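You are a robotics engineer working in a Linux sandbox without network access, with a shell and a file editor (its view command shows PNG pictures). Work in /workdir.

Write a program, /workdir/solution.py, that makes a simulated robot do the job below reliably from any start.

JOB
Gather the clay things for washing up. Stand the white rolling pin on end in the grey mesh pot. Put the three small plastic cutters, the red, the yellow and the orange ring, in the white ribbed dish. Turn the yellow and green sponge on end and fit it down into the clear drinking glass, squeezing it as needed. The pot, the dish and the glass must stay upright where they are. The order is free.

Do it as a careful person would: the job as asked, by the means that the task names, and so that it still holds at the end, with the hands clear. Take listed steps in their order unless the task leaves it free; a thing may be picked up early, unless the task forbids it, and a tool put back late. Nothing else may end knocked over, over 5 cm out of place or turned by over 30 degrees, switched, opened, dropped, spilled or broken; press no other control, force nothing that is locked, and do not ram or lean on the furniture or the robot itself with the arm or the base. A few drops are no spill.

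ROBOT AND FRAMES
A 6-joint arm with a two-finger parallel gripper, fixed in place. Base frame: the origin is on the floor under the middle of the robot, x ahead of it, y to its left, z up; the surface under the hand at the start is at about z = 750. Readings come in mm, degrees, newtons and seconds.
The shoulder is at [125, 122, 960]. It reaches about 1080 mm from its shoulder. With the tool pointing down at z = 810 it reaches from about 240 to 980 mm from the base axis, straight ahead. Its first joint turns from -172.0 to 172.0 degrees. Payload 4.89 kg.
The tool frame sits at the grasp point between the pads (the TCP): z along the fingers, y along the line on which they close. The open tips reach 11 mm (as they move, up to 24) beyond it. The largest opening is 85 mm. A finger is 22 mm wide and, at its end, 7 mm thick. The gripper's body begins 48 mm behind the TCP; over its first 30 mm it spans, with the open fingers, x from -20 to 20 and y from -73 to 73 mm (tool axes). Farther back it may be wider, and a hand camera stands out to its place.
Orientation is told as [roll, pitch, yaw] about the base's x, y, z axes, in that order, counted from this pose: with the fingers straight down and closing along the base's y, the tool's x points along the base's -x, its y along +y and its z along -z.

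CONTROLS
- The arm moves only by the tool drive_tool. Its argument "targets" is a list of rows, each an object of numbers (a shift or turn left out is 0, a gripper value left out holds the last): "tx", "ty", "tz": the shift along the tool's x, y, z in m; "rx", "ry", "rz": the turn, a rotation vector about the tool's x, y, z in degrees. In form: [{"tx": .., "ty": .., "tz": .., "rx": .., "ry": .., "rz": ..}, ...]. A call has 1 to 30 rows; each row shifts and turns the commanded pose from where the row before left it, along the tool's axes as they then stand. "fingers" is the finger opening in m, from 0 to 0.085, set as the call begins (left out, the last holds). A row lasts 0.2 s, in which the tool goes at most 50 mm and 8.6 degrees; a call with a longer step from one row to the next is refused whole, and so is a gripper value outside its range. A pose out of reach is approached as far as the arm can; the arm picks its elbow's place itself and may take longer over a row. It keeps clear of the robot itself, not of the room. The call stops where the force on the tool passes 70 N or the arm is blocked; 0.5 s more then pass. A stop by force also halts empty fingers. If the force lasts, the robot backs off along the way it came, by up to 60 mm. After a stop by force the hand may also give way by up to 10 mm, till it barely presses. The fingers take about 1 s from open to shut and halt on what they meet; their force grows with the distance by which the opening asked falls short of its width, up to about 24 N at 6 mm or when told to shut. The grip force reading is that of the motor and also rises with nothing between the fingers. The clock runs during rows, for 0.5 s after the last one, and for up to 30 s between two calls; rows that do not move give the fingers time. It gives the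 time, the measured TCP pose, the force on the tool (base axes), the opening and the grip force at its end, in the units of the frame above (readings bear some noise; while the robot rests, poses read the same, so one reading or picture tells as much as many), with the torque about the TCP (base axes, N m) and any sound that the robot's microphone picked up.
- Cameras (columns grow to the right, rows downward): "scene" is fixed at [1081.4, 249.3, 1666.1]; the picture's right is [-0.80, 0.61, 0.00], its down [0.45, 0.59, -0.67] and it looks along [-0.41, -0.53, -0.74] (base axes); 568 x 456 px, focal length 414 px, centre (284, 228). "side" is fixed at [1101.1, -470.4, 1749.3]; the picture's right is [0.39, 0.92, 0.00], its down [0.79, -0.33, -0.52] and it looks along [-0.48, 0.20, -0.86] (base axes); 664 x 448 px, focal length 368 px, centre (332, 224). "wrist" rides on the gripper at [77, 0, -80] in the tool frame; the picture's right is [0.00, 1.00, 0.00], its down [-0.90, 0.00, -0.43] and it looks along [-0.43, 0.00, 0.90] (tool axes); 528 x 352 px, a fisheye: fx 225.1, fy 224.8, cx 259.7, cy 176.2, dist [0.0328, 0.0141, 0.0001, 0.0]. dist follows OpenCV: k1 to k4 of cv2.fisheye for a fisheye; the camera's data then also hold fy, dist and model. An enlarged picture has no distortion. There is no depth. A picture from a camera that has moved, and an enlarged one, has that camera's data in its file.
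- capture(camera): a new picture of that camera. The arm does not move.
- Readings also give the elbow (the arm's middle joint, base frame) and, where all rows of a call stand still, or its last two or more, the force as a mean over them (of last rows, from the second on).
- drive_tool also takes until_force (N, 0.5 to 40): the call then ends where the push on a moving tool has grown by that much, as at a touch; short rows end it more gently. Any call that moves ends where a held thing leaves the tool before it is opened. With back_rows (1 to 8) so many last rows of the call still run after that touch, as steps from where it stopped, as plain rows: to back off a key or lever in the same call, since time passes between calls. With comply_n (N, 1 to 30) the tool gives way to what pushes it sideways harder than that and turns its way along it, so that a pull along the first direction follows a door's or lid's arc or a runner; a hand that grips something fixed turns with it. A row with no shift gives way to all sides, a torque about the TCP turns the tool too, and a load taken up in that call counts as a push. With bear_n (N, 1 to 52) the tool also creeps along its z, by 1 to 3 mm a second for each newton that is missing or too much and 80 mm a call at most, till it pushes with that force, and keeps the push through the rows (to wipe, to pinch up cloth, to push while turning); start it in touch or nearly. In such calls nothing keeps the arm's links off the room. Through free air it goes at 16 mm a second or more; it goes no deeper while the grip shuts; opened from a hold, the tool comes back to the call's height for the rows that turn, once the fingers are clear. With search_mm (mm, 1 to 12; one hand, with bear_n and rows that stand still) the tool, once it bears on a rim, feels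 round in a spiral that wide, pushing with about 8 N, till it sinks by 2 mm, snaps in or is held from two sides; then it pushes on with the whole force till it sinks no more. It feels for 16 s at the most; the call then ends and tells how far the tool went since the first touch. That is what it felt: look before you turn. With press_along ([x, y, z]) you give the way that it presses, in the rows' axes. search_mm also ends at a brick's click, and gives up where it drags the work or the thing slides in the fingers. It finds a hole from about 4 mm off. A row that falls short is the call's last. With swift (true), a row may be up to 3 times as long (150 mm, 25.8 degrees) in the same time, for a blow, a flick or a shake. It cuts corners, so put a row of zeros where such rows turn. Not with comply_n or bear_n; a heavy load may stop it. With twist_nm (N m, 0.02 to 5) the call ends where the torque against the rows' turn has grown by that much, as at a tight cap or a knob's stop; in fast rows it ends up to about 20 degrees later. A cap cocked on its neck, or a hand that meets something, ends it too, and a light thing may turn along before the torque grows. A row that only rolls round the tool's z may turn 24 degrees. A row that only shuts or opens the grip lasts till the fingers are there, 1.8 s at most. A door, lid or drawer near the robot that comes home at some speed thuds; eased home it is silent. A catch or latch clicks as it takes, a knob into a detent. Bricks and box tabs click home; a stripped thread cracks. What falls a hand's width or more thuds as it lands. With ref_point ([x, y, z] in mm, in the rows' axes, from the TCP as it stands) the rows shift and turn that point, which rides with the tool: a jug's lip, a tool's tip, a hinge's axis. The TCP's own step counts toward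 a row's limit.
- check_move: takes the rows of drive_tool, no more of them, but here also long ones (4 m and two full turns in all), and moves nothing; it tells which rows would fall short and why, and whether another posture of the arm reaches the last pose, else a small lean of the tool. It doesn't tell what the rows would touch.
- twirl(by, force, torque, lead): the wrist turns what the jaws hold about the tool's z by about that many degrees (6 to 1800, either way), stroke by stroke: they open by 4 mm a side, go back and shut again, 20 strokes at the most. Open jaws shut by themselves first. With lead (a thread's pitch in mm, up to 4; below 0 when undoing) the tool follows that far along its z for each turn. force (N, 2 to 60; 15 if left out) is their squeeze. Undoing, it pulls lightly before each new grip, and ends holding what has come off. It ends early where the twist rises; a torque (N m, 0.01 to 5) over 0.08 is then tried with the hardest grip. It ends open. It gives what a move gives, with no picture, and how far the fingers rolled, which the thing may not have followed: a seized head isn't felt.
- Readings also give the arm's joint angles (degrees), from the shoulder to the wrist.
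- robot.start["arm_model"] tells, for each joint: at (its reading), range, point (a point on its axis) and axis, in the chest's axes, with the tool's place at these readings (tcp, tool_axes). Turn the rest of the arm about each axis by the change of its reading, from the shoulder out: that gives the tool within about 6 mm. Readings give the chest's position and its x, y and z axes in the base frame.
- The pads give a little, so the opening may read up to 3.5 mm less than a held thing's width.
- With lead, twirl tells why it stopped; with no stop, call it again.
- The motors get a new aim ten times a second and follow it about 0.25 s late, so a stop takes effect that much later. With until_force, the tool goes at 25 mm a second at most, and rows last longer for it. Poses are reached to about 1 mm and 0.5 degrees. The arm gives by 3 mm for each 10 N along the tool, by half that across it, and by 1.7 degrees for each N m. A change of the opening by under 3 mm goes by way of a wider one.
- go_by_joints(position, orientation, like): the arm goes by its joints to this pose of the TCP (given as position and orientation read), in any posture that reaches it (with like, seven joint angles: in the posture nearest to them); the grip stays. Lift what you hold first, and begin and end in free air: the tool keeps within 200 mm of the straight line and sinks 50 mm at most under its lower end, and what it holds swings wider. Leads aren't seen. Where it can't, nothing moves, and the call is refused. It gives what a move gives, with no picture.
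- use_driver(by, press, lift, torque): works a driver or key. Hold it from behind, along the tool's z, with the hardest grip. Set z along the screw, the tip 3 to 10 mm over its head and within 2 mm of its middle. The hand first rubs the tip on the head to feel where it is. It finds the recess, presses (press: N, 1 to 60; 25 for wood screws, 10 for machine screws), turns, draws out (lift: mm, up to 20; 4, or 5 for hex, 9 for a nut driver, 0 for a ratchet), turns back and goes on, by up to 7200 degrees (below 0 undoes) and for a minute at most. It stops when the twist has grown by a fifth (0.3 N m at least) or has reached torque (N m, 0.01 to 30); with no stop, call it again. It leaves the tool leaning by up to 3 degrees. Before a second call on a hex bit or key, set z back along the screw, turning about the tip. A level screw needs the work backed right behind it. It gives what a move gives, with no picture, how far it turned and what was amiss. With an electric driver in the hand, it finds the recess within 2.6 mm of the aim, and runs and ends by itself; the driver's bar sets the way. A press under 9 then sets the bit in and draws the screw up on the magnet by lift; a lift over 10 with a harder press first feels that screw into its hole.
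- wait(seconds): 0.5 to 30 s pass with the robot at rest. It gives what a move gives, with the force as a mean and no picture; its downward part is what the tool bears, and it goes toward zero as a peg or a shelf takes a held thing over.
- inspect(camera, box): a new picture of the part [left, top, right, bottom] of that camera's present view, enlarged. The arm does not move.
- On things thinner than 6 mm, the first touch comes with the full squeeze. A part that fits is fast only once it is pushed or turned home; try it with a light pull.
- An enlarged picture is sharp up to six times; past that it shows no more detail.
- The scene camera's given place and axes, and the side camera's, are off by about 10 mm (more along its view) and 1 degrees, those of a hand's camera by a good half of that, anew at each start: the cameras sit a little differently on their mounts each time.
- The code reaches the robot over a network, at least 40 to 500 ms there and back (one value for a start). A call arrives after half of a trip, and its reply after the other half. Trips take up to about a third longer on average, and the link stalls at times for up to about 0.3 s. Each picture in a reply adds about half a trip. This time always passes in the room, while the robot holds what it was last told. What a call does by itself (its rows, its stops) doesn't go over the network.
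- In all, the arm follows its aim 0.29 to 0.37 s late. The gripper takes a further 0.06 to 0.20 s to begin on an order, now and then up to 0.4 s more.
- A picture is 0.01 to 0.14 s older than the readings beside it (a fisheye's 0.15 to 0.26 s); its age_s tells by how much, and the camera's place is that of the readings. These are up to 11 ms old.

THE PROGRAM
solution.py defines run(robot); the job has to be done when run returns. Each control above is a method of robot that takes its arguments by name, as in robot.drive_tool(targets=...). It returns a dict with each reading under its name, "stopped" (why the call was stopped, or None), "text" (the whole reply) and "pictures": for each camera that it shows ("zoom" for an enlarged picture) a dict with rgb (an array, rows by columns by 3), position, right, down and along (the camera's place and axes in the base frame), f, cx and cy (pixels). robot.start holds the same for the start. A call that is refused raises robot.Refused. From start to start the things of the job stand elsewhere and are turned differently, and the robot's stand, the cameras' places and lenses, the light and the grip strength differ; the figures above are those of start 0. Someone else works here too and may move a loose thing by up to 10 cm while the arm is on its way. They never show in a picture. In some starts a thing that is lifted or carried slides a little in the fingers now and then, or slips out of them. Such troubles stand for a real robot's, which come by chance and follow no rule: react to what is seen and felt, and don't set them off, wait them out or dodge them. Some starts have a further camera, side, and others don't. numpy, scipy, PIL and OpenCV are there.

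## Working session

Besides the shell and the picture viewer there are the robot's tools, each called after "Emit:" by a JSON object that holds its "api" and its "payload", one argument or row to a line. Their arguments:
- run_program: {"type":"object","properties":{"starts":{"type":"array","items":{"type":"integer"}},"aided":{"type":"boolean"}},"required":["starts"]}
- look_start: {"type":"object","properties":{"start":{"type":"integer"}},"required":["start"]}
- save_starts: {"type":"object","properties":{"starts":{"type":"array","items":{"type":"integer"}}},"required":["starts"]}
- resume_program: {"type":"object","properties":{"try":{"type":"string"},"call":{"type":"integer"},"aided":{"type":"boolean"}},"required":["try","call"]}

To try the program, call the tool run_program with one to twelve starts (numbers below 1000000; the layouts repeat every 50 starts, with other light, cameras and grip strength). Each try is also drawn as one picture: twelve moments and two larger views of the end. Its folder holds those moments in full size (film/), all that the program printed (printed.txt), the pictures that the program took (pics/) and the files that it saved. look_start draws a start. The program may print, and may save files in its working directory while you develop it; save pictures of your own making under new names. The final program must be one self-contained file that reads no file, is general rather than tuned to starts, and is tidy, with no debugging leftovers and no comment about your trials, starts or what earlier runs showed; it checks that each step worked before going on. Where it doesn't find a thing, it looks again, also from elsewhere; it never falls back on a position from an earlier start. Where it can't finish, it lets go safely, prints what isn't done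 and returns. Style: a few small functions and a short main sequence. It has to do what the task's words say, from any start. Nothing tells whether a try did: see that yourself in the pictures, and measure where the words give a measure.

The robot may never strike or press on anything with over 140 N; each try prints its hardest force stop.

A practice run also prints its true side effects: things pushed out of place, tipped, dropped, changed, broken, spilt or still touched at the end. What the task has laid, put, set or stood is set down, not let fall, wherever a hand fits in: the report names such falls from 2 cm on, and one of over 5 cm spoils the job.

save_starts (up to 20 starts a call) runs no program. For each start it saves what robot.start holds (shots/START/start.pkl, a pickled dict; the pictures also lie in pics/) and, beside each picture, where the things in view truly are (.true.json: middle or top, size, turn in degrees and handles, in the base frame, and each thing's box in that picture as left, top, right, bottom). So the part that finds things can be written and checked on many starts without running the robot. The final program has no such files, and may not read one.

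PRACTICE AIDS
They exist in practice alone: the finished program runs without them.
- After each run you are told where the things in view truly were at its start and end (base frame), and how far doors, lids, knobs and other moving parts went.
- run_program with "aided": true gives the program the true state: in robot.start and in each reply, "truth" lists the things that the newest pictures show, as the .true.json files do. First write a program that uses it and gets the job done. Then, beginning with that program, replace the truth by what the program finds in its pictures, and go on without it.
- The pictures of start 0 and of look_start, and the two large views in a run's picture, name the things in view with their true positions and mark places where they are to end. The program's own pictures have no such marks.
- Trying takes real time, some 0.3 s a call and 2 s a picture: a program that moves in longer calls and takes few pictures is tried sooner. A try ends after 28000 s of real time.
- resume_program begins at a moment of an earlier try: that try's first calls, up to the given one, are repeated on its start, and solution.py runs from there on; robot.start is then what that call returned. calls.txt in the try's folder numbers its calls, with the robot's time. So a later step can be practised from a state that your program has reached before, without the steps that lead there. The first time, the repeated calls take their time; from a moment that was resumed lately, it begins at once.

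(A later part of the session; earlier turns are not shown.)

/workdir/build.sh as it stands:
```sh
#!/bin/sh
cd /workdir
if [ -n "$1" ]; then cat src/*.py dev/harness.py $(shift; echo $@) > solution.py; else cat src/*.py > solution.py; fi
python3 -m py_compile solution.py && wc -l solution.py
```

```bash
cd /workdir; python3 tools/scan.py 027; tools/sumry 027; cat runs/027_*/printed.txt | head -30; cat runs/027_start65/log.txt | awk '/plan_release orange/{f=1} f{print} /showing orange/{if(f)exit}' | cut -c1-200 | grep -v "inhand\|glance"
```

```text
027_start51 di0.80 gl0.82 po0.37 re0.74 ye0.97 or0.93 sp0.89 pi0.82 | di:0(1N); di:13(1N); po:2(1N)
027_start52 di0.79 gl0.63 po0.34 re0.85 ye0.97 or0.86 sp0.87 pi0.84 | di:1(1N); di:0(1N); plan_drag = [-90.   0.   0.]; po:2(1N)
027_start55 di0.81 gl0.73 po0.35 re0.92 ye0.97 or0.77 sp0.86 pi0.82 | di:1(1N); di:1(1N); di:12(1N); po:2(1N)
027_start65 di0.73 gl0.74 po0.38 re0.91 ye0.97 or0.79 sp0.86 pi0.81 | di:-3(0N); di:0(1N); plan_drag = [-99.6  57.5   0. ]; rolling pin [ 8.7 -0.1 -2.1] elev 76 vs 90; po:9(1N); rolling pin [ 9.7 -0.7 -0.8] elev 76 vs 90
027_start75 di0.79 gl0.73 po0.40 re0.72 ye0.97 or0.76 sp0.88 pi0.84 | di:1(1N); di:14(1N); po:-1(1N)
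027_start79 di0.81 gl0.70 po0.38 re0.71 ye0.97 or0.87 sp0.89 pi0.79 | di:-0(1N); di:0(1N); di:12(1N); po:2(1N)
== 027_start51
red=123.50 ; yellow=170.51 ; orange=121.72 ; sponge=2365.80 ; press_home=True  ; pin=1916.90 ; 

== 027_start52
red=119.68 ; yellow=169.88 ; orange=112.43 ; plan_drag=[-90. 0. 0.]; sponge=2354.91 ; press_home=True  ; pin=1886.28 ; 

== 027_start55
red=118.93 ; yellow=159.24 ; orange=116.80 ; sponge=2203.67 ; press_home=True  ; pin=2022.37 ; 

== 027_start65
red=157.80 ; yellow=172.82 ; orange=187.98 ; plan_drag=[-99.6 57.5 0.; sponge=2256.51 ; press_home=True  ; pin=1971.67 ; 

== 027_start75
red=125.05 ; yellow=170.61 ; orange=76.17 ; sponge=2133.24 ; press_home=True  ; pin=1892.77 ; 

== 027_start79
red=121.40 ; yellow=154.16 ; orange=104.98 ; sponge=2119.35 ; press_home=True  ; pin=2011.09 ; 

  >> plan_release orange = [Pose([1038.2 -347.3  796.1] z[ 0.51 -0.29 -0.81] x[-0.7   0.4  -0.59]) 23 Pose([ 0.   0.  19.5] z[-1. -0.  0.] x[0. 0. 1.])] 
83 t216.7 cpu2.9 rows20  [1038.7, -347.0, 905.1] [0, -36, -30] F [0.0, 0.2, 0.5] gap 17.7 36.8   
      truth orange ring cutter [1049.0, -353.0, 888.0] -148.0 36 [877.0, 899.0]
84 capture {'camera': 'wrist'} cpu0.0
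  >> stays dish = True 
85 t221.9 cpu0.2 rows11 {'until_force': 5} [1038.4, -347.0, 823.3] [0, -36, -30] F [-0.2, -0.1, 0.3] gap 17.7 36.5   
      truth orange ring cutter [1049.0, -353.0, 806.0] -148.0 36 [795.0, 817.0]
86 capture {'camera': 'wrist'} cpu0.0
  >> stays dish = True 
  >> line_up dish = [Pose([1038.2 -347.3  796.1] z[ 0.51 -0.29 -0.81] x[-0.7   0.4  -0.59]) 23 Pose([ 0.   0.  19.5] z[-1. -0.  0.] x[0. 0. 1.])] 
87 t225.6 cpu0.2 rows8 {'until_force': 2.5} [1038.5, -347.0, 796.1] [0, -36, -30] F [0.5, -0.2, 0.6] gap 17.7 36.7 stopped in row 8: the force on the tool changed by as much as was aske  
      truth orange ring cutter [1049.0, -353.0, 779.0] -148.0 36 [768.0, 790.0]
  >> lower = 0.05 
  >> is_held orange = True 
88 t227.8 cpu0.0 rows1 {'fingers': 0.023} [1038.2, -346.1, 796.2] [0, -36, -30] F [0.3, 0.0, -0.5] gap 23.4 0.0   
      truth orange ring cutter [1059.0, -358.0, 766.0] -123.0 90 [754.0, 778.0]
89 t230.5 cpu0.0 rows8  [1038.7, -346.1, 905.4] [0, -36, -30] F [0.0, -0.1, -0.4] gap 23.4 0.1   
90 t238.1 cpu0.4 rows30  [985.2, -256.9, 922.1] [0, 30, 120] F [-0.3, 0.4, -0.9] gap 23.4 0.1   
91 t239.6 cpu0.0 rows2  [985.3, -257.1, 922.2] [0, 30, 120] F [0.2, 0.0, 0.8] gap 23.4 0.1   
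92 capture {'camera': 'wrist'} cpu0.0
  >> spot dish = True Find(0.77 [1036.5 -345.5  796. ] y0 None)
93 capture {'camera': 'wrist'} cpu0.2
94 inspect {'camera': 'wrist', 'box': [203, 74, 313, 184]} cpu0.0
  >> showing orange = 187.98 
```

```bash
cd /workdir && ./build.sh && cp solution.py scratch/final_028.py && grep -n "truth\|open(\|pickle\|harness" solution.py
```

```text
1000 solution.py
```

Emit:
{"api": "run_program", "payload": {
  "starts": [30,31,32,33,34,35,36,37,38,39]
}}

```text
start 30: the program ran to its end; ended at 332 s after 136 calls; force stops 0; side effects: none; picture: runs/028_start30/film.png
truly, at the start (base frame, mm): rolling pin middle [469.0, -659.0, 764.0], turned 41.0 degrees; tool pot middle [313.0, -731.0, 799.0], turned 88.0 degrees; red dot cutter middle [474.0, -493.0, 756.0], turned -90.0 degrees; sorting dish middle [857.0, -477.0, 773.0], turned 174.0 degrees; yellow dot cutter middle [480.0, -516.0, 756.0], turned -105.0 degrees; orange ring cutter middle [292.0, -489.0, 755.0], turned -165.0 degrees; sponge middle [1008.0, -73.0, 766.0]; rinse glass middle [762.0, -113.0, 796.0], turned 134.0 degrees; black clay bar middle [576.0, -260.0, 758.0]; small clear tub middle [521.0, -245.0, 758.0], turned -125.0 degrees; large white clay block middle [477.0, -232.0, 762.0]; tan clay lump middle [507.0, -276.0, 757.0]; baked white round middle [628.0, -212.0, 751.0], turned -90.0 degrees; baked white round middle [616.0, -188.0, 751.0], turned -90.0 degrees; pink clay lump middle [533.0, -332.0, 759.0]; yellow clay lump middle [665.0, -265.0, 757.0]
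truly, at the end (base frame, mm): rolling pin middle [313.0, -732.0, 866.0], turned -20.0 degrees; tool pot middle [313.0, -731.0, 799.0], turned 88.0 degrees; red dot cutter middle [864.0, -496.0, 764.0], turned -60.0 degrees; sorting dish middle [857.0, -477.0, 773.0], turned 174.0 degrees; yellow dot cutter middle [848.0, -473.0, 764.0], turned -117.0 degrees; orange ring cutter middle [874.0, -469.0, 763.0], turned -164.0 degrees; sponge middle [762.0, -113.0, 809.0]; rinse glass middle [762.0, -113.0, 796.0], turned 134.0 degrees; black clay bar middle [576.0, -260.0, 758.0]; baked white round middle [616.0, -188.0, 751.0], turned -90.0 degrees; baked white round middle [628.0, -212.0, 751.0], turned -90.0 degrees; baked white round middle [646.0, -194.0, 751.0], turned -90.0 degrees; baked white round middle [631.0, -164.0, 751.0], turned -90.0 degrees; yellow clay lump middle [665.0, -265.0, 757.0]; baked white round middle [663.0, -169.0, 751.0], turned -90.0 degrees; small clear tub middle [521.0, -245.0, 758.0], turned -125.0 degrees
truly, parts that move: dial turns from 0 (shut) to 355 (open) degrees: 0 at the start, 0 to 0 on the way, 0 at the end; UV lamp start key slides from 0 (shut) to 2 (open) mm: -0 at the start, -0 to -0 on the way, -0 at the end; UV lamp drawer slides from 0 (shut) to 85 (open) mm: 0 at the start, 0 to 0 on the way, 0 at the end; pliers handle turns from 0 (shut) to 14 (open) degrees: -0 at the start, -0 to -0 on the way, -0 at the end

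start 31: the program ran to its end; ended at 338 s after 139 calls; force stops 0; side effects: none; picture: runs/028_start31/film.png
truly, at the start (base frame, mm): rolling pin middle [619.0, -409.0, 764.0], turned 41.0 degrees; tool pot middle [480.0, -410.0, 799.0], turned -90.0 degrees; red dot cutter middle [624.0, -243.0, 756.0], turned -90.0 degrees; sorting dish middle [1022.0, -191.0, 773.0], turned -143.0 degrees; yellow dot cutter middle [631.0, -266.0, 756.0], turned -105.0 degrees; orange ring cutter middle [560.0, -271.0, 755.0], turned 16.0 degrees; sponge middle [1051.0, 135.0, 766.0]; rinse glass middle [919.0, -43.0, 796.0], turned -95.0 degrees
truly, at the end (base frame, mm): rolling pin middle [479.0, -409.0, 866.0], turned 118.0 degrees; tool pot middle [480.0, -410.0, 799.0], turned -90.0 degrees; red dot cutter middle [1037.0, -201.0, 764.0], turned -26.0 degrees; sorting dish middle [1022.0, -191.0, 773.0], turned -143.0 degrees; yellow dot cutter middle [1012.0, -191.0, 764.0], turned -86.0 degrees; orange ring cutter middle [1036.0, -187.0, 766.0], turned 174.0 degrees; sponge middle [919.0, -43.0, 809.0]; rinse glass middle [919.0, -43.0, 796.0], turned -95.0 degrees; dark purple clay offcut middle [686.0, -203.0, 775.0]; wrapped purple clay block middle [692.0, -211.0, 760.0], turned -86.0 degrees; ochre clay lump middle [621.0, -89.0, 758.0]; oblong lilac clay lump middle [680.0, -122.0, 756.0]; crumpled violet clay lump middle [664.0, -98.0, 758.0]; resin jar lid middle [815.0, -250.0, 801.0], turned -98.0 degrees; black clay patty middle [496.0, -257.0, 753.0]; plain black clay disc middle [542.0, -80.0, 758.0]
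truly, parts that move: dial turns from 0 (shut) to 355 (open) degrees: 0 at the start, 0 to 0 on the way, 0 at the end; UV lamp start key slides from 0 (shut) to 2 (open) mm: -0 at the start, -0 to -0 on the way, -0 at the end; UV lamp drawer slides from 0 (shut) to 85 (open) mm: 0 at the start, 0 to 0 on the way, 0 at the end; pliers handle turns from 0 (shut) to 14 (open) degrees: -0 at the start, -0 to -0 on the way, -0 at the end

start 32: the program ran to its end; ended at 562 s after 229 calls; force stops 0; side effects: none; picture: runs/028_start32/film.png
truly, at the start (base frame, mm): rolling pin middle [569.0, -459.0, 764.0], turned 41.0 degrees; tool pot middle [430.0, -460.0, 799.0], turned -90.0 degrees; red dot cutter middle [574.0, -293.0, 756.0], turned -90.0 degrees; sorting dish middle [923.0, -279.0, 773.0], turned -157.0 degrees; yellow dot cutter middle [581.0, -316.0, 756.0], turned -105.0 degrees; orange ring cutter middle [481.0, -276.0, 755.0], turned 102.0 degrees; sponge middle [1058.0, 179.0, 766.0]; rinse glass middle [892.0, -80.0, 796.0], turned 140.0 degrees; clay scale tare button middle [504.0, 280.0, 769.0], slid to -0.0 (shut 0.0, open 2.0); clay scale middle [590.0, 335.0, 759.0], turned -90.0 degrees; clear bead tray middle [576.0, 61.0, 753.0], turned -90.0 degrees; sheeter thickness dial middle [540.0, 504.0, 855.0], turned to 0.0 degrees (shut 0.0, open 100.0); large white clay block middle [577.0, -32.0, 762.0]
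truly, at the end (base frame, mm): rolling pin middle [429.0, -460.0, 866.0], turned 167.0 degrees; tool pot middle [430.0, -460.0, 799.0], turned -90.0 degrees; red dot cutter middle [930.0, -295.0, 764.0], turned -60.0 degrees; sorting dish middle [923.0, -279.0, 773.0], turned -157.0 degrees; yellow dot cutter middle [913.0, -274.0, 764.0], turned -116.0 degrees; orange ring cutter middle [939.0, -271.0, 763.0], turned -144.0 degrees; sponge middle [891.0, -78.0, 809.0]; rinse glass middle [892.0, -78.0, 796.0], turned 139.0 degrees; dark purple clay offcut middle [636.0, -253.0, 775.0]; oblong lilac clay lump middle [630.0, -172.0, 756.0]; crumpled violet clay lump middle [614.0, -148.0, 758.0]; wrapped purple clay block middle [642.0, -261.0, 760.0], turned -86.0 degrees; ochre clay lump middle [571.0, -139.0, 758.0]; pink clay lump middle [633.0, -132.0, 759.0]; resin jar lid middle [765.0, -300.0, 801.0], turned -98.0 degrees; plain black clay disc middle [534.0, -134.0, 758.0]
truly, parts that move: clay scale tare button slides from 0 (shut) to 2 (open) mm: -0 at the start, -0 to -0 on the way, -0 at the end; sheeter thickness dial turns from 0 (shut) to 100 (open) degrees: 0 at the start, 0 to 0 on the way, 0 at the end; dial turns from 0 (shut) to 355 (open) degrees: 0 at the start, 0 to 0 on the way, 0 at the end; UV lamp start key slides from 0 (shut) to 2 (open) mm: -0 at the start, -0 to -0 on the way, -0 at the end; UV lamp drawer slides from 0 (shut) to 85 (open) mm: 0 at the start, 0 to 0 on the way, 0 at the end; pliers handle turns from 0 (shut) to 14 (open) degrees: -0 at the start, -0 to -0 on the way, -0 at the end
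trouble: there is no room to get at the sponge
trouble: there is no room to get at the sponge

start 33: the program ran to its end; ended at 390 s after 136 calls; force stops 0; side effects: none; picture: runs/028_start33/film.png
truly, at the start (base frame, mm): rolling pin middle [569.0, -509.0, 764.0], turned 41.0 degrees; tool pot middle [410.0, -471.0, 799.0], turned 1.0 degrees; red dot cutter middle [574.0, -343.0, 756.0], turned -90.0 degrees; sorting dish middle [943.0, -361.0, 773.0], turned 40.0 degrees; yellow dot cutter middle [581.0, -366.0, 756.0], turned -105.0 degrees; orange ring cutter middle [538.0, -354.0, 755.0], turned 29.0 degrees; sponge middle [893.0, -63.0, 766.0]; rinse glass middle [842.0, -179.0, 796.0], turned -95.0 degrees; dark purple clay offcut middle [636.0, -303.0, 775.0]; black clay patty middle [446.0, -357.0, 753.0]; white clay offcut middle [590.0, -241.0, 754.0]; daisy charm middle [421.0, -229.0, 758.0], turned -90.0 degrees; baking tile middle [464.0, -211.0, 753.0], turned -90.0 degrees; two-flower charm middle [432.0, -214.0, 758.0], turned -150.0 degrees; plain black clay disc middle [520.0, -184.0, 758.0]; plain black clay disc middle [506.0, -181.0, 758.0]
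truly, at the end (base frame, mm): rolling pin middle [409.0, -469.0, 866.0], turned -105.0 degrees; tool pot middle [410.0, -471.0, 799.0], turned 1.0 degrees; red dot cutter middle [959.0, -360.0, 764.0], turned -180.0 degrees; sorting dish middle [943.0, -361.0, 773.0], turned 40.0 degrees; yellow dot cutter middle [935.0, -356.0, 764.0], turned -115.0 degrees; orange ring cutter middle [959.0, -385.0, 763.0], turned -62.0 degrees; sponge middle [842.0, -179.0, 809.0]; rinse glass middle [842.0, -179.0, 796.0], turned -95.0 degrees; crumpled violet clay lump middle [614.0, -198.0, 758.0]; dark purple clay offcut middle [636.0, -303.0, 775.0]; pink clay lump middle [633.0, -182.0, 759.0]; ochre clay lump middle [571.0, -189.0, 758.0]; oblong lilac clay lump middle [630.0, -222.0, 756.0]; plain black clay disc middle [534.0, -184.0, 758.0]; white clay offcut middle [590.0, -241.0, 754.0]; plain black clay disc middle [533.0, -169.0, 758.0]
truly, parts that move: dial turns from 0 (shut) to 355 (open) degrees: 0 at the start, 0 to 0 on the way, 0 at the end; UV lamp start key slides from 0 (shut) to 2 (open) mm: -0 at the start, -0 to -0 on the way, -0 at the end; UV lamp drawer slides from 0 (shut) to 85 (open) mm: 0 at the start, 0 to 0 on the way, 0 at the end; pliers handle turns from 0 (shut) to 14 (open) degrees: -0 at the start, -0 to -0 on the way, -0 at the end

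start 34: the program ran to its end; ended at 402 s after 150 calls; force stops 0; side effects: none; picture: runs/028_start34/film.png
truly, at the start (base frame, mm): rolling pin middle [569.0, -509.0, 764.0], turned 41.0 degrees; tool pot middle [419.0, -544.0, 799.0], turned 90.0 degrees; red dot cutter middle [574.0, -343.0, 756.0], turned -90.0 degrees; sorting dish middle [963.0, -345.0, 773.0], turned -23.0 degrees; yellow dot cutter middle [580.0, -366.0, 756.0], turned -105.0 degrees; orange ring cutter middle [398.0, -357.0, 755.0], turned -13.0 degrees; sponge middle [1066.0, 157.0, 766.0]; rinse glass middle [904.0, -114.0, 796.0], turned 9.0 degrees; plain black clay disc middle [533.0, -169.0, 758.0]; ochre clay lump middle [571.0, -189.0, 758.0]; plain black clay disc middle [520.0, -152.0, 758.0]; plain black clay disc middle [520.0, -167.0, 758.0]; plain black clay disc middle [520.0, -184.0, 758.0]; plain black clay disc middle [506.0, -149.0, 758.0]; plain black clay disc middle [506.0, -166.0, 758.0]; plain black clay disc middle [511.0, -134.0, 758.0]
truly, at the end (base frame, mm): rolling pin middle [421.0, -545.0, 866.0], turned -64.0 degrees; tool pot middle [419.0, -544.0, 799.0], turned 90.0 degrees; red dot cutter middle [970.0, -365.0, 764.0], turned -60.0 degrees; sorting dish middle [963.0, -345.0, 773.0], turned -23.0 degrees; yellow dot cutter middle [955.0, -342.0, 764.0], turned -116.0 degrees; orange ring cutter middle [982.0, -335.0, 763.0], turned 22.0 degrees; sponge middle [904.0, -114.0, 809.0]; rinse glass middle [904.0, -114.0, 796.0], turned 9.0 degrees; dark purple clay offcut middle [636.0, -303.0, 775.0]; crumpled violet clay lump middle [614.0, -198.0, 758.0]; pink clay lump middle [633.0, -182.0, 759.0]; ochre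 clay lump middle [571.0, -189.0, 758.0]; oblong lilac clay lump middle [630.0, -223.0, 756.0]; plain black clay disc middle [534.0, -184.0, 758.0]; tan clay lump middle [607.0, -126.0, 757.0]; purple clay slab middle [576.0, -138.0, 755.0]
truly, parts that move: dial turns from 0 (shut) to 355 (open) degrees: 0 at the start, 0 to 0 on the way, 0 at the end; UV lamp start key slides from 0 (shut) to 2 (open) mm: -0 at the start, -0 to -0 on the way, -0 at the end; UV lamp drawer slides from 0 (shut) to 85 (open) mm: 0 at the start, 0 to 0 on the way, 0 at the end; pliers handle turns from 0 (shut) to 14 (open) degrees: -0 at the start, -0 to -0 on the way, -0 at the end; desk lamp switch slides from 0 (shut) to 2 (open) mm: -0 at the start, -0 to -0 on the way, -0 at the end

start 35: the program ran to its end; ended at 324 s after 138 calls; force stops 0; side effects: none; picture: runs/028_start35/film.png
truly, at the start (base frame, mm): rolling pin middle [469.0, -359.0, 764.0], turned 41.0 degrees; tool pot middle [307.0, -390.0, 799.0], turned -160.0 degrees; red dot cutter middle [474.0, -193.0, 756.0], turned -90.0 degrees; sorting dish middle [968.0, -260.0, 773.0], turned 118.0 degrees; yellow dot cutter middle [481.0, -216.0, 756.0], turned -105.0 degrees; orange ring cutter middle [387.0, -179.0, 755.0], turned -54.0 degrees; sponge middle [857.0, 28.0, 766.0]; rinse glass middle [919.0, 173.0, 796.0], turned 85.0 degrees; large white clay block middle [477.0, 68.0, 762.0]; clear bead tray middle [476.0, 161.0, 753.0], turned -90.0 degrees; small white clay block middle [461.0, 47.0, 756.0]; small clear tub middle [521.0, 55.0, 758.0], turned -125.0 degrees; tan clay lump middle [507.0, 24.0, 757.0]; plain black clay disc middle [406.0, 30.0, 758.0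]; purple clay slab middle [476.0, 12.0, 755.0]; plain black clay disc middle [411.0, 16.0, 758.0]
truly, at the end (base frame, mm): rolling pin middle [307.0, -392.0, 866.0], turned 80.0 degrees; tool pot middle [307.0, -390.0, 799.0], turned -160.0 degrees; red dot cutter middle [977.0, -275.0, 764.0], turned -59.0 degrees; sorting dish middle [968.0, -260.0, 773.0], turned 118.0 degrees; yellow dot cutter middle [960.0, -256.0, 764.0], turned -116.0 degrees; orange ring cutter middle [989.0, -260.0, 763.0], turned 33.0 degrees; sponge middle [919.0, 173.0, 809.0]; rinse glass middle [919.0, 173.0, 796.0], turned 85.0 degrees; resin jar lid middle [665.0, -200.0, 801.0], turned -98.0 degrees; UV lamp start key middle [725.0, -335.0, 824.0], slid to -0.0 (shut 0.0, open 2.0); dark purple clay offcut middle [536.0, -153.0, 775.0]; resin jar middle [665.0, -200.0, 776.0], turned -98.0 degrees; wrapped purple clay block middle [542.0, -161.0, 760.0], turned -86.0 degrees; resin brush middle [595.0, -270.0, 755.0], turned 88.0 degrees; white baked pendant middle [624.0, -116.0, 752.0], turned -110.0 degrees; lid of the box for ear hooks middle [712.0, -138.0, 759.0], turned -58.0 degrees
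truly, parts that move: UV lamp start key slides from 0 (shut) to 2 (open) mm: -0 at the start, -0 to -0 on the way, -0 at the end; dial turns from 0 (shut) to 355 (open) degrees: 0 at the start, 0 to 0 on the way, 0 at the end; UV lamp drawer slides from 0 (shut) to 85 (open) mm: 0 at the start, 0 to 0 on the way, 0 at the end; pliers handle turns from 0 (shut) to 14 (open) degrees: -0 at the start, -0 to -0 on the way, -0 at the end

start 36: the program ran to its end; ended at 321 s after 136 calls; force stops 0; side effects: none; picture: runs/028_start36/film.png
truly, at the start (base frame, mm): rolling pin middle [519.0, -409.0, 764.0], turned 41.0 degrees; tool pot middle [354.0, -430.0, 799.0], turned -172.0 degrees; red dot cutter middle [524.0, -243.0, 756.0], turned -90.0 degrees; sorting dish middle [992.0, -275.0, 773.0], turned -61.0 degrees; yellow dot cutter middle [531.0, -266.0, 756.0], turned -105.0 degrees; orange ring cutter middle [465.0, -267.0, 755.0], turned -166.0 degrees; sponge middle [820.0, 58.0, 766.0]; rinse glass middle [933.0, 107.0, 796.0], turned -77.0 degrees; ball stylus middle [520.0, -453.0, 755.0], turned 41.0 degrees; needle tool middle [556.0, -455.0, 754.0], turned 25.0 degrees; chain-nose pliers middle [586.0, -490.0, 756.0], turned -90.0 degrees; pliers handle middle [584.0, -522.0, 756.0], turned to -0.0 degrees (shut 0.0, open 14.0); oval steel scraper middle [395.0, -301.0, 752.0], turned 8.0 degrees; UV curing lamp plug middle [800.0, -540.0, 900.0], turned 180.0 degrees; black clay patty middle [396.0, -257.0, 753.0]; resin brush middle [645.0, -320.0, 755.0], turned 88.0 degrees
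truly, at the end (base frame, mm): rolling pin middle [354.0, -430.0, 866.0], turned 44.0 degrees; tool pot middle [354.0, -430.0, 799.0], turned -172.0 degrees; red dot cutter middle [1012.0, -277.0, 764.0], turned 1.0 degrees; sorting dish middle [992.0, -275.0, 773.0], turned -61.0 degrees; yellow dot cutter middle [982.0, -271.0, 764.0], turned -117.0 degrees; orange ring cutter middle [1002.0, -295.0, 763.0], turned -129.0 degrees; sponge middle [933.0, 107.0, 809.0]; rinse glass middle [933.0, 107.0, 796.0], turned -77.0 degrees; resin jar lid middle [715.0, -250.0, 801.0], turned -98.0 degrees; dark purple clay offcut middle [586.0, -203.0, 775.0]; wrapped purple clay block middle [592.0, -211.0, 760.0], turned -86.0 degrees; resin jar middle [715.0, -250.0, 776.0], turned -98.0 degrees; oblong lilac clay lump middle [580.0, -123.0, 756.0]; white clay offcut middle [540.0, -142.0, 754.0]; white baked pendant middle [674.0, -166.0, 752.0], turned -110.0 degrees; crumpled violet clay lump middle [564.0, -98.0, 758.0]
truly, parts that move: pliers handle turns from 0 (shut) to 14 (open) degrees: -0 at the start, -0 to -0 on the way, -0 at the end; dial turns from 0 (shut) to 355 (open) degrees: 0 at the start, 0 to 0 on the way, 0 at the end; UV lamp start key slides from 0 (shut) to 2 (open) mm: -0 at the start, -0 to -0 on the way, -0 at the end; UV lamp drawer slides from 0 (shut) to 85 (open) mm: 0 at the start, 0 to 0 on the way, 0 at the end

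start 37: the program ran to its end; ended at 372 s after 146 calls; force stops 0; side effects: none; picture: runs/028_start37/film.png
truly, at the start (base frame, mm): rolling pin middle [569.0, -459.0, 764.0], turned 41.0 degrees; tool pot middle [411.0, -534.0, 799.0], turned -9.0 degrees; red dot cutter middle [574.0, -293.0, 756.0], turned -90.0 degrees; sorting dish middle [1034.0, -318.0, 773.0], turned 144.0 degrees; yellow dot cutter middle [581.0, -316.0, 756.0], turned -105.0 degrees; orange ring cutter middle [530.0, -360.0, 755.0], turned -90.0 degrees; sponge middle [1028.0, 99.0, 766.0]; rinse glass middle [914.0, -90.0, 796.0], turned 22.0 degrees; large white clay block middle [577.0, -32.0, 762.0]; small white clay block middle [561.0, -53.0, 756.0]; tan clay lump middle [607.0, -76.0, 757.0]; small clear tub middle [621.0, -45.0, 758.0], turned -125.0 degrees; purple clay slab middle [576.0, -88.0, 755.0]; plain black clay disc middle [524.0, -88.0, 758.0]; plain black clay disc middle [506.0, -70.0, 758.0]; plain black clay disc middle [511.0, -84.0, 758.0]
truly, at the end (base frame, mm): rolling pin middle [411.0, -533.0, 866.0], turned -130.0 degrees; tool pot middle [411.0, -534.0, 799.0], turned -9.0 degrees; red dot cutter middle [1057.0, -314.0, 764.0], turned -180.0 degrees; sorting dish middle [1034.0, -318.0, 773.0], turned 144.0 degrees; yellow dot cutter middle [1029.0, -317.0, 765.0], turned -179.0 degrees; orange ring cutter middle [1057.0, -333.0, 766.0], turned 141.0 degrees; sponge middle [914.0, -90.0, 809.0]; rinse glass middle [914.0, -90.0, 796.0], turned 22.0 degrees; dark purple clay offcut middle [636.0, -253.0, 775.0]; oblong lilac clay lump middle [630.0, -172.0, 756.0]; crumpled violet clay lump middle [614.0, -148.0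, 758.0]; wrapped purple clay block middle [642.0, -261.0, 760.0], turned -86.0 degrees; ochre clay lump middle [571.0, -139.0, 758.0]; pink clay lump middle [633.0, -132.0, 759.0]; resin jar lid middle [765.0, -300.0, 801.0], turned -98.0 degrees; plain black clay disc middle [534.0, -134.0, 758.0]
truly, parts that move: dial turns from 0 (shut) to 355 (open) degrees: 0 at the start, 0 to 0 on the way, 0 at the end; UV lamp start key slides from 0 (shut) to 2 (open) mm: -0 at the start, -0 to -0 on the way, -0 at the end; UV lamp drawer slides from 0 (shut) to 85 (open) mm: 0 at the start, 0 to 0 on the way, 0 at the end; pliers handle turns from 0 (shut) to 14 (open) degrees: -0 at the start, -0 to -0 on the way, -0 at the end

start 38: the program ran to its end; ended at 303 s after 136 calls; force stops 0; side effects: none; picture: runs/028_start38/film.png
truly, at the start (base frame, mm): rolling pin middle [569.0, -459.0, 764.0], turned 41.0 degrees; tool pot middle [430.0, -460.0, 799.0], turned -90.0 degrees; red dot cutter middle [574.0, -293.0, 756.0], turned -90.0 degrees; sorting dish middle [1027.0, -328.0, 773.0], turned 11.0 degrees; yellow dot cutter middle [581.0, -316.0, 756.0], turned -105.0 degrees; orange ring cutter middle [530.0, -360.0, 755.0], turned -90.0 degrees; sponge middle [693.0, 151.0, 766.0]; rinse glass middle [919.0, -205.0, 796.0], turned -71.0 degrees; daisy charm middle [421.0, -179.0, 758.0], turned -90.0 degrees; daisy charm middle [414.0, -162.0, 758.0], turned -90.0 degrees; two-flower charm middle [432.0, -164.0, 758.0], turned -150.0 degrees; daisy charm middle [405.0, -144.0, 758.0], turned -90.0 degrees; daisy charm middle [422.0, -145.0, 758.0], turned -90.0 degrees; two-flower charm middle [440.0, -148.0, 758.0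], turned -60.0 degrees; black clay patty middle [446.0, -307.0, 753.0]; daisy charm middle [399.0, -127.0, 758.0], turned -90.0 degrees
truly, at the end (base frame, mm): rolling pin middle [432.0, -459.0, 866.0], turned 142.0 degrees; tool pot middle [430.0, -460.0, 799.0], turned -90.0 degrees; red dot cutter middle [1035.0, -326.0, 764.0], turned 180.0 degrees; sorting dish middle [1027.0, -328.0, 773.0], turned 11.0 degrees; yellow dot cutter middle [1042.0, -326.0, 778.0], turned -180.0 degrees; orange ring cutter middle [1019.0, -327.0, 766.0], turned 119.0 degrees; sponge middle [919.0, -205.0, 809.0]; rinse glass middle [919.0, -205.0, 796.0], turned -71.0 degrees; dark purple clay offcut middle [636.0, -253.0, 775.0]; oblong lilac clay lump middle [630.0, -173.0, 756.0]; crumpled violet clay lump middle [614.0, -148.0, 758.0]; wrapped purple clay block middle [642.0, -261.0, 760.0], turned -86.0 degrees; ochre clay lump middle [571.0, -139.0, 758.0]; pink clay lump middle [633.0, -132.0, 759.0]; resin jar lid middle [765.0, -300.0, 801.0], turned -98.0 degrees; plain black clay disc middle [534.0, -134.0, 758.0]
truly, parts that move: dial turns from 0 (shut) to 355 (open) degrees: 0 at the start, 0 to 0 on the way, 0 at the end; UV lamp start key slides from 0 (shut) to 2 (open) mm: -0 at the start, -0 to -0 on the way, -0 at the end; UV lamp drawer slides from 0 (shut) to 85 (open) mm: 0 at the start, 0 to 0 on the way, 0 at the end; pliers handle turns from 0 (shut) to 14 (open) degrees: -0 at the start, -0 to -0 on the way, -0 at the end; clay scale tare button slides from 0 (shut) to 2 (open) mm: -0 at the start, -0 to -0 on the way, -0 at the end

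start 39: the program ran to its end; ended at 382 s after 143 calls; force stops 0; side effects: none; picture: runs/028_start39/film.png
truly, at the start (base frame, mm): rolling pin middle [569.0, -509.0, 764.0], turned 41.0 degrees; tool pot middle [430.0, -510.0, 799.0], turned -90.0 degrees; red dot cutter middle [574.0, -343.0, 756.0], turned -90.0 degrees; sorting dish middle [973.0, -237.0, 773.0], turned -101.0 degrees; yellow dot cutter middle [581.0, -366.0, 756.0], turned -105.0 degrees; orange ring cutter middle [539.0, -357.0, 755.0], turned 103.0 degrees; sponge middle [1060.0, 21.0, 766.0]; rinse glass middle [854.0, 17.0, 796.0], turned -157.0 degrees; oval steel scraper middle [445.0, -401.0, 752.0], turned 8.0 degrees; black clay patty middle [446.0, -357.0, 753.0]; daisy charm middle [421.0, -229.0, 758.0], turned -90.0 degrees; daisy charm middle [414.0, -212.0, 758.0], turned -90.0 degrees; two-flower charm middle [432.0, -214.0, 758.0], turned -150.0 degrees; daisy charm middle [405.0, -194.0, 758.0], turned -90.0 degrees; daisy charm middle [422.0, -195.0, 758.0], turned -90.0 degrees; daisy charm middle [399.0, -177.0, 758.0], turned -90.0 degrees
truly, at the end (base frame, mm): rolling pin middle [432.0, -510.0, 866.0], turned 119.0 degrees; tool pot middle [430.0, -510.0, 799.0], turned -90.0 degrees; red dot cutter middle [982.0, -252.0, 764.0], turned -61.0 degrees; sorting dish middle [973.0, -237.0, 773.0], turned -101.0 degrees; yellow dot cutter middle [963.0, -232.0, 764.0], turned -116.0 degrees; orange ring cutter middle [988.0, -228.0, 763.0], turned 24.0 degrees; sponge middle [854.0, 17.0, 809.0]; rinse glass middle [854.0, 17.0, 796.0], turned -157.0 degrees; crumpled violet clay lump middle [614.0, -198.0, 758.0]; dark purple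 clay offcut middle [636.0, -303.0, 775.0]; pink clay lump middle [633.0, -182.0, 759.0]; ochre clay lump middle [571.0, -189.0, 758.0]; oblong lilac clay lump middle [630.0, -222.0, 756.0]; plain black clay disc middle [534.0, -184.0, 758.0]; plain black clay disc middle [533.0, -169.0, 758.0]; tan clay lump middle [607.0, -126.0, 757.0]
truly, parts that move: dial turns from 0 (shut) to 355 (open) degrees: 0 at the start, 0 to 0 on the way, 0 at the end; UV lamp start key slides from 0 (shut) to 2 (open) mm: -0 at the start, -0 to -0 on the way, -0 at the end; UV lamp drawer slides from 0 (shut) to 85 (open) mm: 0 at the start, 0 to 0 on the way, 0 at the end; pliers handle turns from 0 (shut) to 14 (open) degrees: -0 at the start, -0 to -0 on the way, -0 at the end
```

View /workdir/runs/028_start32/film.png

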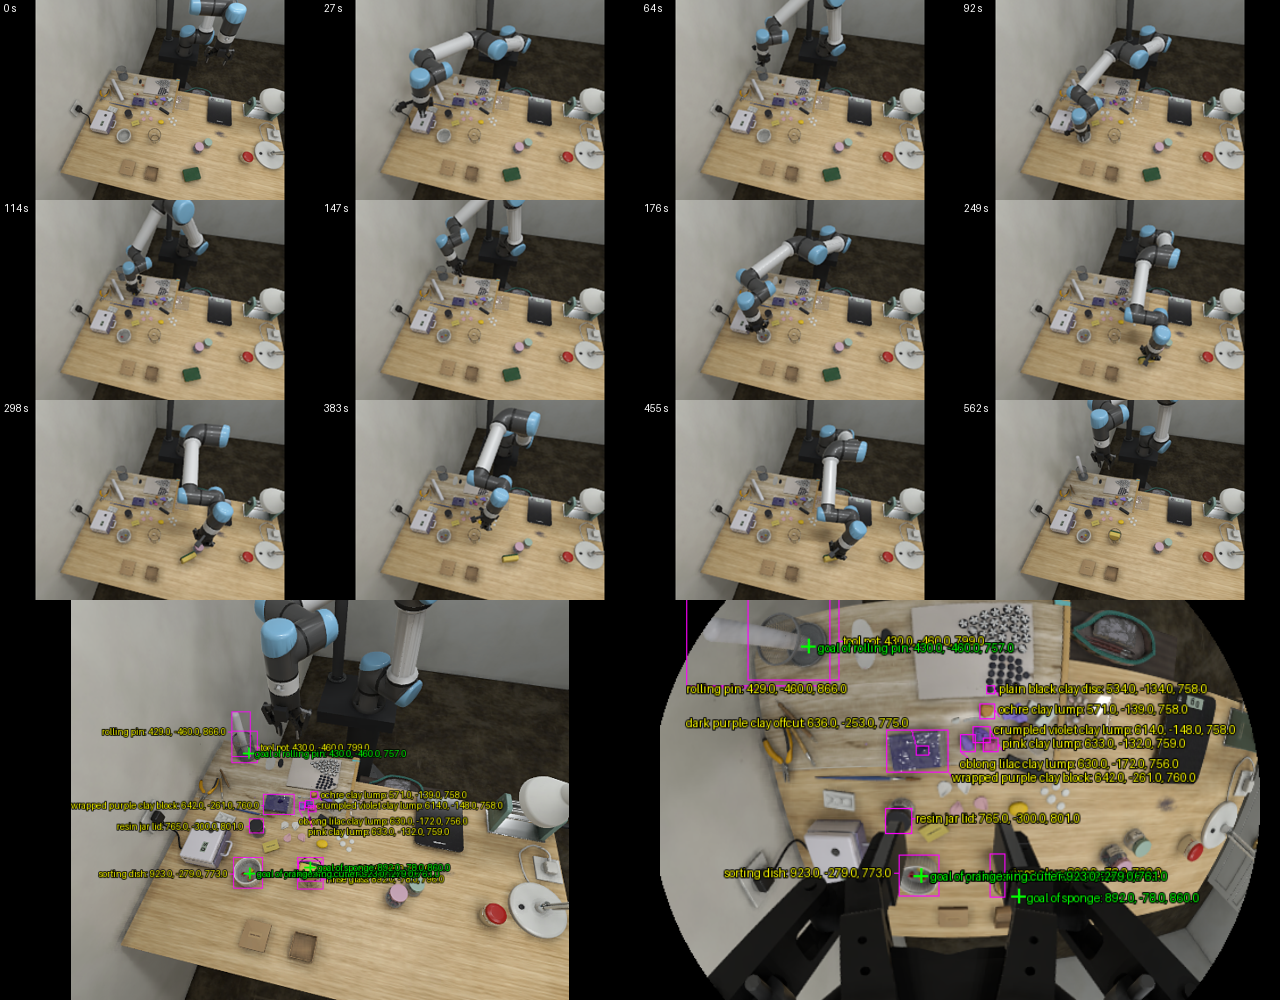

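```bash
cd /workdir && ls runs/028_start38 runs/028_start38/film; ls runs/028_start38/pics | tr '\n' ' '; echo; sed -n 1,5p runs/028_start32/calls.txt | cut -c1-250; wc -l runs/028_start32/calls.txt; ls runs/028_start32/pics | grep png | tr '\n' ' '
```

```text
runs/028_start38:
calls.txt
film
film.png
pics
printed.txt
solution.py

runs/028_start38/film:
00_0s.png
01_17s.png
02_56s.png
03_69s.png
04_94s.png
05_114s.png
06_139s.png
07_161s.png
08_197s.png
09_227s.png
10_273s.png
11_303s.png
000_scene.json 000_scene.png 000_side.json 000_side.png 000_wrist.json 000_wrist.png 003_wrist.json 003_wrist.png 006_wrist.json 006_wrist.png 008_wrist.json 008_wrist.png 011_wrist.json 011_wrist.png 013_wrist.json 013_wrist.png 016_wrist.json 016_wrist.png 018_wrist.json 018_wrist.png 021_wrist.json 021_wrist.png 023_wrist.json 023_wrist.png 026_wrist.json 026_wrist.png 028_wrist.json 028_wrist.png 031_wrist.json 031_wrist.png 033_wrist.json 033_wrist.png 034_wrist.json 034_wrist.png 035_zoom.json 035_zoom.png 038_wrist.json 038_wrist.png 040_wrist.json 040_wrist.png 047_wrist.json 047_wrist.png 049_wrist.json 049_wrist.png 056_wrist.json 056_wrist.png 057_wrist.json 057_wrist.png 058_zoom.json 058_zoom.png 060_wrist.json 060_wrist.png 061_wrist.json 061_wrist.png 062_zoom.json 062_zoom.png 065_wrist.json 065_wrist.png 067_wrist.json 067_wrist.png 074_wrist.json 074_wrist.png 076_wrist.json 076_wrist.png 083_wrist.json 083_wrist.png 084_wrist.json 084_wrist.png 085_zoom.json 085_zoom.png 087_wrist.json 087_wrist.png 088_wrist.json 088_wrist.png 089_zoom.json 089_zoom.png 091_wrist.json 091_wrist.png 094_wrist.json 094_wrist.png 100_wrist.json 100_wrist.png 102_wrist.json 102_wrist.png 108_wrist.json 108_wrist.png 109_wrist.json 109_wrist.png 110_zoom.json 110_zoom.png 113_wrist.json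 113_wrist.png 115_wrist.json 115_wrist.png 118_wrist.json 118_wrist.png 122_wrist.json 122_wrist.png 125_wrist.json 125_wrist.png 127_wrist.json 127_wrist.png 129_wrist.json 129_wrist.png 135_wrist.json 135_wrist.png 136_wrist.json 136_wrist.png 142_wrist.json 142_wrist.png 144_wrist.json 144_wrist.png 146_wrist.json 146_wrist.png 152_wrist.json 152_wrist.png 154_wrist.json 154_wrist.png 160_wrist.json 160_wrist.png 161_wrist.json 161_wrist.png 
1 2.1 s drive_tool
2 5.8 s drive_tool
3 5.8 s capture
4 10.5 s drive_tool
5 10.5 s capture
229 runs/028_start32/calls.txt
000_scene.png 000_side.png 000_wrist.png 004_wrist.png 006_wrist.png 009_wrist.png 011_wrist.png 014_wrist.png 017_wrist.png 019_wrist.png 022_wrist.png 024_wrist.png 027_wrist.png 029_wrist.png 032_wrist.png 034_wrist.png 035_wrist.png 036_zoom.png 039_wrist.png 041_wrist.png 048_wrist.png 050_wrist.png 057_wrist.png 058_wrist.png 059_zoom.png 061_wrist.png 062_wrist.png 063_zoom.png 066_wrist.png 068_wrist.png 075_wrist.png 077_wrist.png 084_wrist.png 085_wrist.png 086_zoom.png 088_wrist.png 089_wrist.png 090_zoom.png 093_wrist.png 095_wrist.png 102_wrist.png 104_wrist.png 110_wrist.png 111_wrist.png 112_zoom.png 114_wrist.png 117_wrist.png 124_wrist.png 127_wrist.png 129_wrist.png 135_wrist.png 137_wrist.png 140_wrist.png 146_wrist.png 148_wrist.png 150_wrist.png 151_wrist.png 153_wrist.png 156_wrist.png 158_wrist.png 164_wrist.png 166_wrist.png 168_wrist.png 174_wrist.png 176_wrist.png 178_wrist.png 184_wrist.png 186_wrist.png 188_wrist.png 189_wrist.png 192_wrist.png 194_wrist.png 196_wrist.png 202_wrist.png 204_wrist.png 206_wrist.png 212_wrist.png 214_wrist.png 216_wrist.png 222_wrist.png 224_wrist.png 226_wrist.png 231_wrist.png 233_wrist.png 235_wrist.png 237_wrist.png 241_wrist.png 242_wrist.png 248_wrist.png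 250_wrist.png 252_wrist.png 258_wrist.png 260_wrist.png 265_wrist.png 266_wrist.png 
```

```bash
cd /workdir && ./build.sh dev
```

```text
1071 solution.py
```

Emit:
{"api": "run_program", "payload": {
  "starts": [32,38],
  "aided": true
}}

```text
start 32: the program ran to its end; ended at 331 s after 145 calls; force stops 0; side effects: none; picture: runs/029_start32/film.png
truly, at the start (base frame, mm): rolling pin middle [569.0, -459.0, 764.0], turned 41.0 degrees; tool pot middle [430.0, -460.0, 799.0], turned -90.0 degrees; red dot cutter middle [574.0, -293.0, 756.0], turned -90.0 degrees; sorting dish middle [923.0, -279.0, 773.0], turned -157.0 degrees; yellow dot cutter middle [581.0, -316.0, 756.0], turned -105.0 degrees; orange ring cutter middle [481.0, -276.0, 755.0], turned 102.0 degrees; sponge middle [1058.0, 179.0, 766.0]; rinse glass middle [892.0, -80.0, 796.0], turned 140.0 degrees; clay scale tare button middle [504.0, 280.0, 769.0], slid to -0.0 (shut 0.0, open 2.0); clay scale middle [590.0, 335.0, 759.0], turned -90.0 degrees; clear bead tray middle [576.0, 61.0, 753.0], turned -90.0 degrees; sheeter thickness dial middle [540.0, 504.0, 855.0], turned to 0.0 degrees (shut 0.0, open 100.0); large white clay block middle [577.0, -32.0, 762.0]
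truly, at the end (base frame, mm): rolling pin middle [431.0, -460.0, 866.0], turned -52.0 degrees; tool pot middle [430.0, -460.0, 799.0], turned -90.0 degrees; red dot cutter middle [931.0, -292.0, 764.0], turned -60.0 degrees; sorting dish middle [923.0, -279.0, 773.0], turned -156.0 degrees; yellow dot cutter middle [914.0, -274.0, 764.0], turned -116.0 degrees; orange ring cutter middle [940.0, -269.0, 763.0], turned 68.0 degrees; sponge middle [892.0, -80.0, 809.0]; rinse glass middle [892.0, -80.0, 796.0], turned 140.0 degrees; dark purple clay offcut middle [636.0, -253.0, 775.0]; oblong lilac clay lump middle [630.0, -172.0, 756.0]; crumpled violet clay lump middle [614.0, -148.0, 758.0]; wrapped purple clay block middle [642.0, -261.0, 760.0], turned -86.0 degrees; ochre clay lump middle [571.0, -139.0, 758.0]; pink clay lump middle [633.0, -132.0, 759.0]; resin jar lid middle [765.0, -300.0, 801.0], turned -98.0 degrees; plain black clay disc middle [520.0, -134.0, 758.0]
truly, parts that move: clay scale tare button slides from 0 (shut) to 2 (open) mm: -0 at the start, -0 to -0 on the way, -0 at the end; sheeter thickness dial turns from 0 (shut) to 100 (open) degrees: 0 at the start, 0 to 0 on the way, 0 at the end; dial turns from 0 (shut) to 355 (open) degrees: 0 at the start, 0 to 0 on the way, 0 at the end; UV lamp start key slides from 0 (shut) to 2 (open) mm: -0 at the start, -0 to -0 on the way, -0 at the end; UV lamp drawer slides from 0 (shut) to 85 (open) mm: 0 at the start, 0 to 0 on the way, 0 at the end; pliers handle turns from 0 (shut) to 14 (open) degrees: -0 at the start, -0 to -0 on the way, -0 at the end

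start 38: the program ran to its end; ended at 302 s after 136 calls; force stops 0; side effects: none; picture: runs/029_start38/film.png
truly, at the start (base frame, mm): rolling pin middle [569.0, -459.0, 764.0], turned 41.0 degrees; tool pot middle [430.0, -460.0, 799.0], turned -90.0 degrees; red dot cutter middle [574.0, -293.0, 756.0], turned -90.0 degrees; sorting dish middle [1027.0, -328.0, 773.0], turned 11.0 degrees; yellow dot cutter middle [581.0, -316.0, 756.0], turned -105.0 degrees; orange ring cutter middle [530.0, -360.0, 755.0], turned -90.0 degrees; sponge middle [693.0, 151.0, 766.0]; rinse glass middle [919.0, -205.0, 796.0], turned -71.0 degrees; daisy charm middle [421.0, -179.0, 758.0], turned -90.0 degrees; daisy charm middle [414.0, -162.0, 758.0], turned -90.0 degrees; two-flower charm middle [432.0, -164.0, 758.0], turned -150.0 degrees; daisy charm middle [405.0, -144.0, 758.0], turned -90.0 degrees; daisy charm middle [422.0, -145.0, 758.0], turned -90.0 degrees; two-flower charm middle [440.0, -148.0, 758.0], turned -60.0 degrees; black clay patty middle [446.0, -307.0, 753.0]; daisy charm middle [399.0, -127.0, 758.0], turned -90.0 degrees
truly, at the end (base frame, mm): rolling pin middle [430.0, -459.0, 866.0], turned -172.0 degrees; tool pot middle [430.0, -460.0, 799.0], turned -90.0 degrees; red dot cutter middle [1039.0, -327.0, 764.0], turned 176.0 degrees; sorting dish middle [1027.0, -328.0, 773.0], turned 11.0 degrees; yellow dot cutter middle [1042.0, -327.0, 778.0], turned 179.0 degrees; orange ring cutter middle [1023.0, -326.0, 763.0], turned -143.0 degrees; sponge middle [919.0, -205.0, 809.0]; rinse glass middle [919.0, -205.0, 796.0], turned -71.0 degrees; dark purple clay offcut middle [636.0, -253.0, 775.0]; oblong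 lilac clay lump middle [630.0, -173.0, 756.0]; crumpled violet clay lump middle [614.0, -148.0, 758.0]; wrapped purple clay block middle [642.0, -261.0, 760.0], turned -86.0 degrees; ochre clay lump middle [571.0, -139.0, 758.0]; pink clay lump middle [633.0, -132.0, 759.0]; resin jar lid middle [765.0, -300.0, 801.0], turned -98.0 degrees; plain black clay disc middle [534.0, -134.0, 758.0]
truly, parts that move: dial turns from 0 (shut) to 355 (open) degrees: 0 at the start, 0 to 0 on the way, 0 at the end; UV lamp start key slides from 0 (shut) to 2 (open) mm: -0 at the start, -0 to -0 on the way, -0 at the end; UV lamp drawer slides from 0 (shut) to 85 (open) mm: 0 at the start, 0 to 0 on the way, 0 at the end; pliers handle turns from 0 (shut) to 14 (open) degrees: -0 at the start, -0 to -0 on the way, -0 at the end; clay scale tare button slides from 0 (shut) to 2 (open) mm: -0 at the start, -0 to -0 on the way, -0 at the end
```

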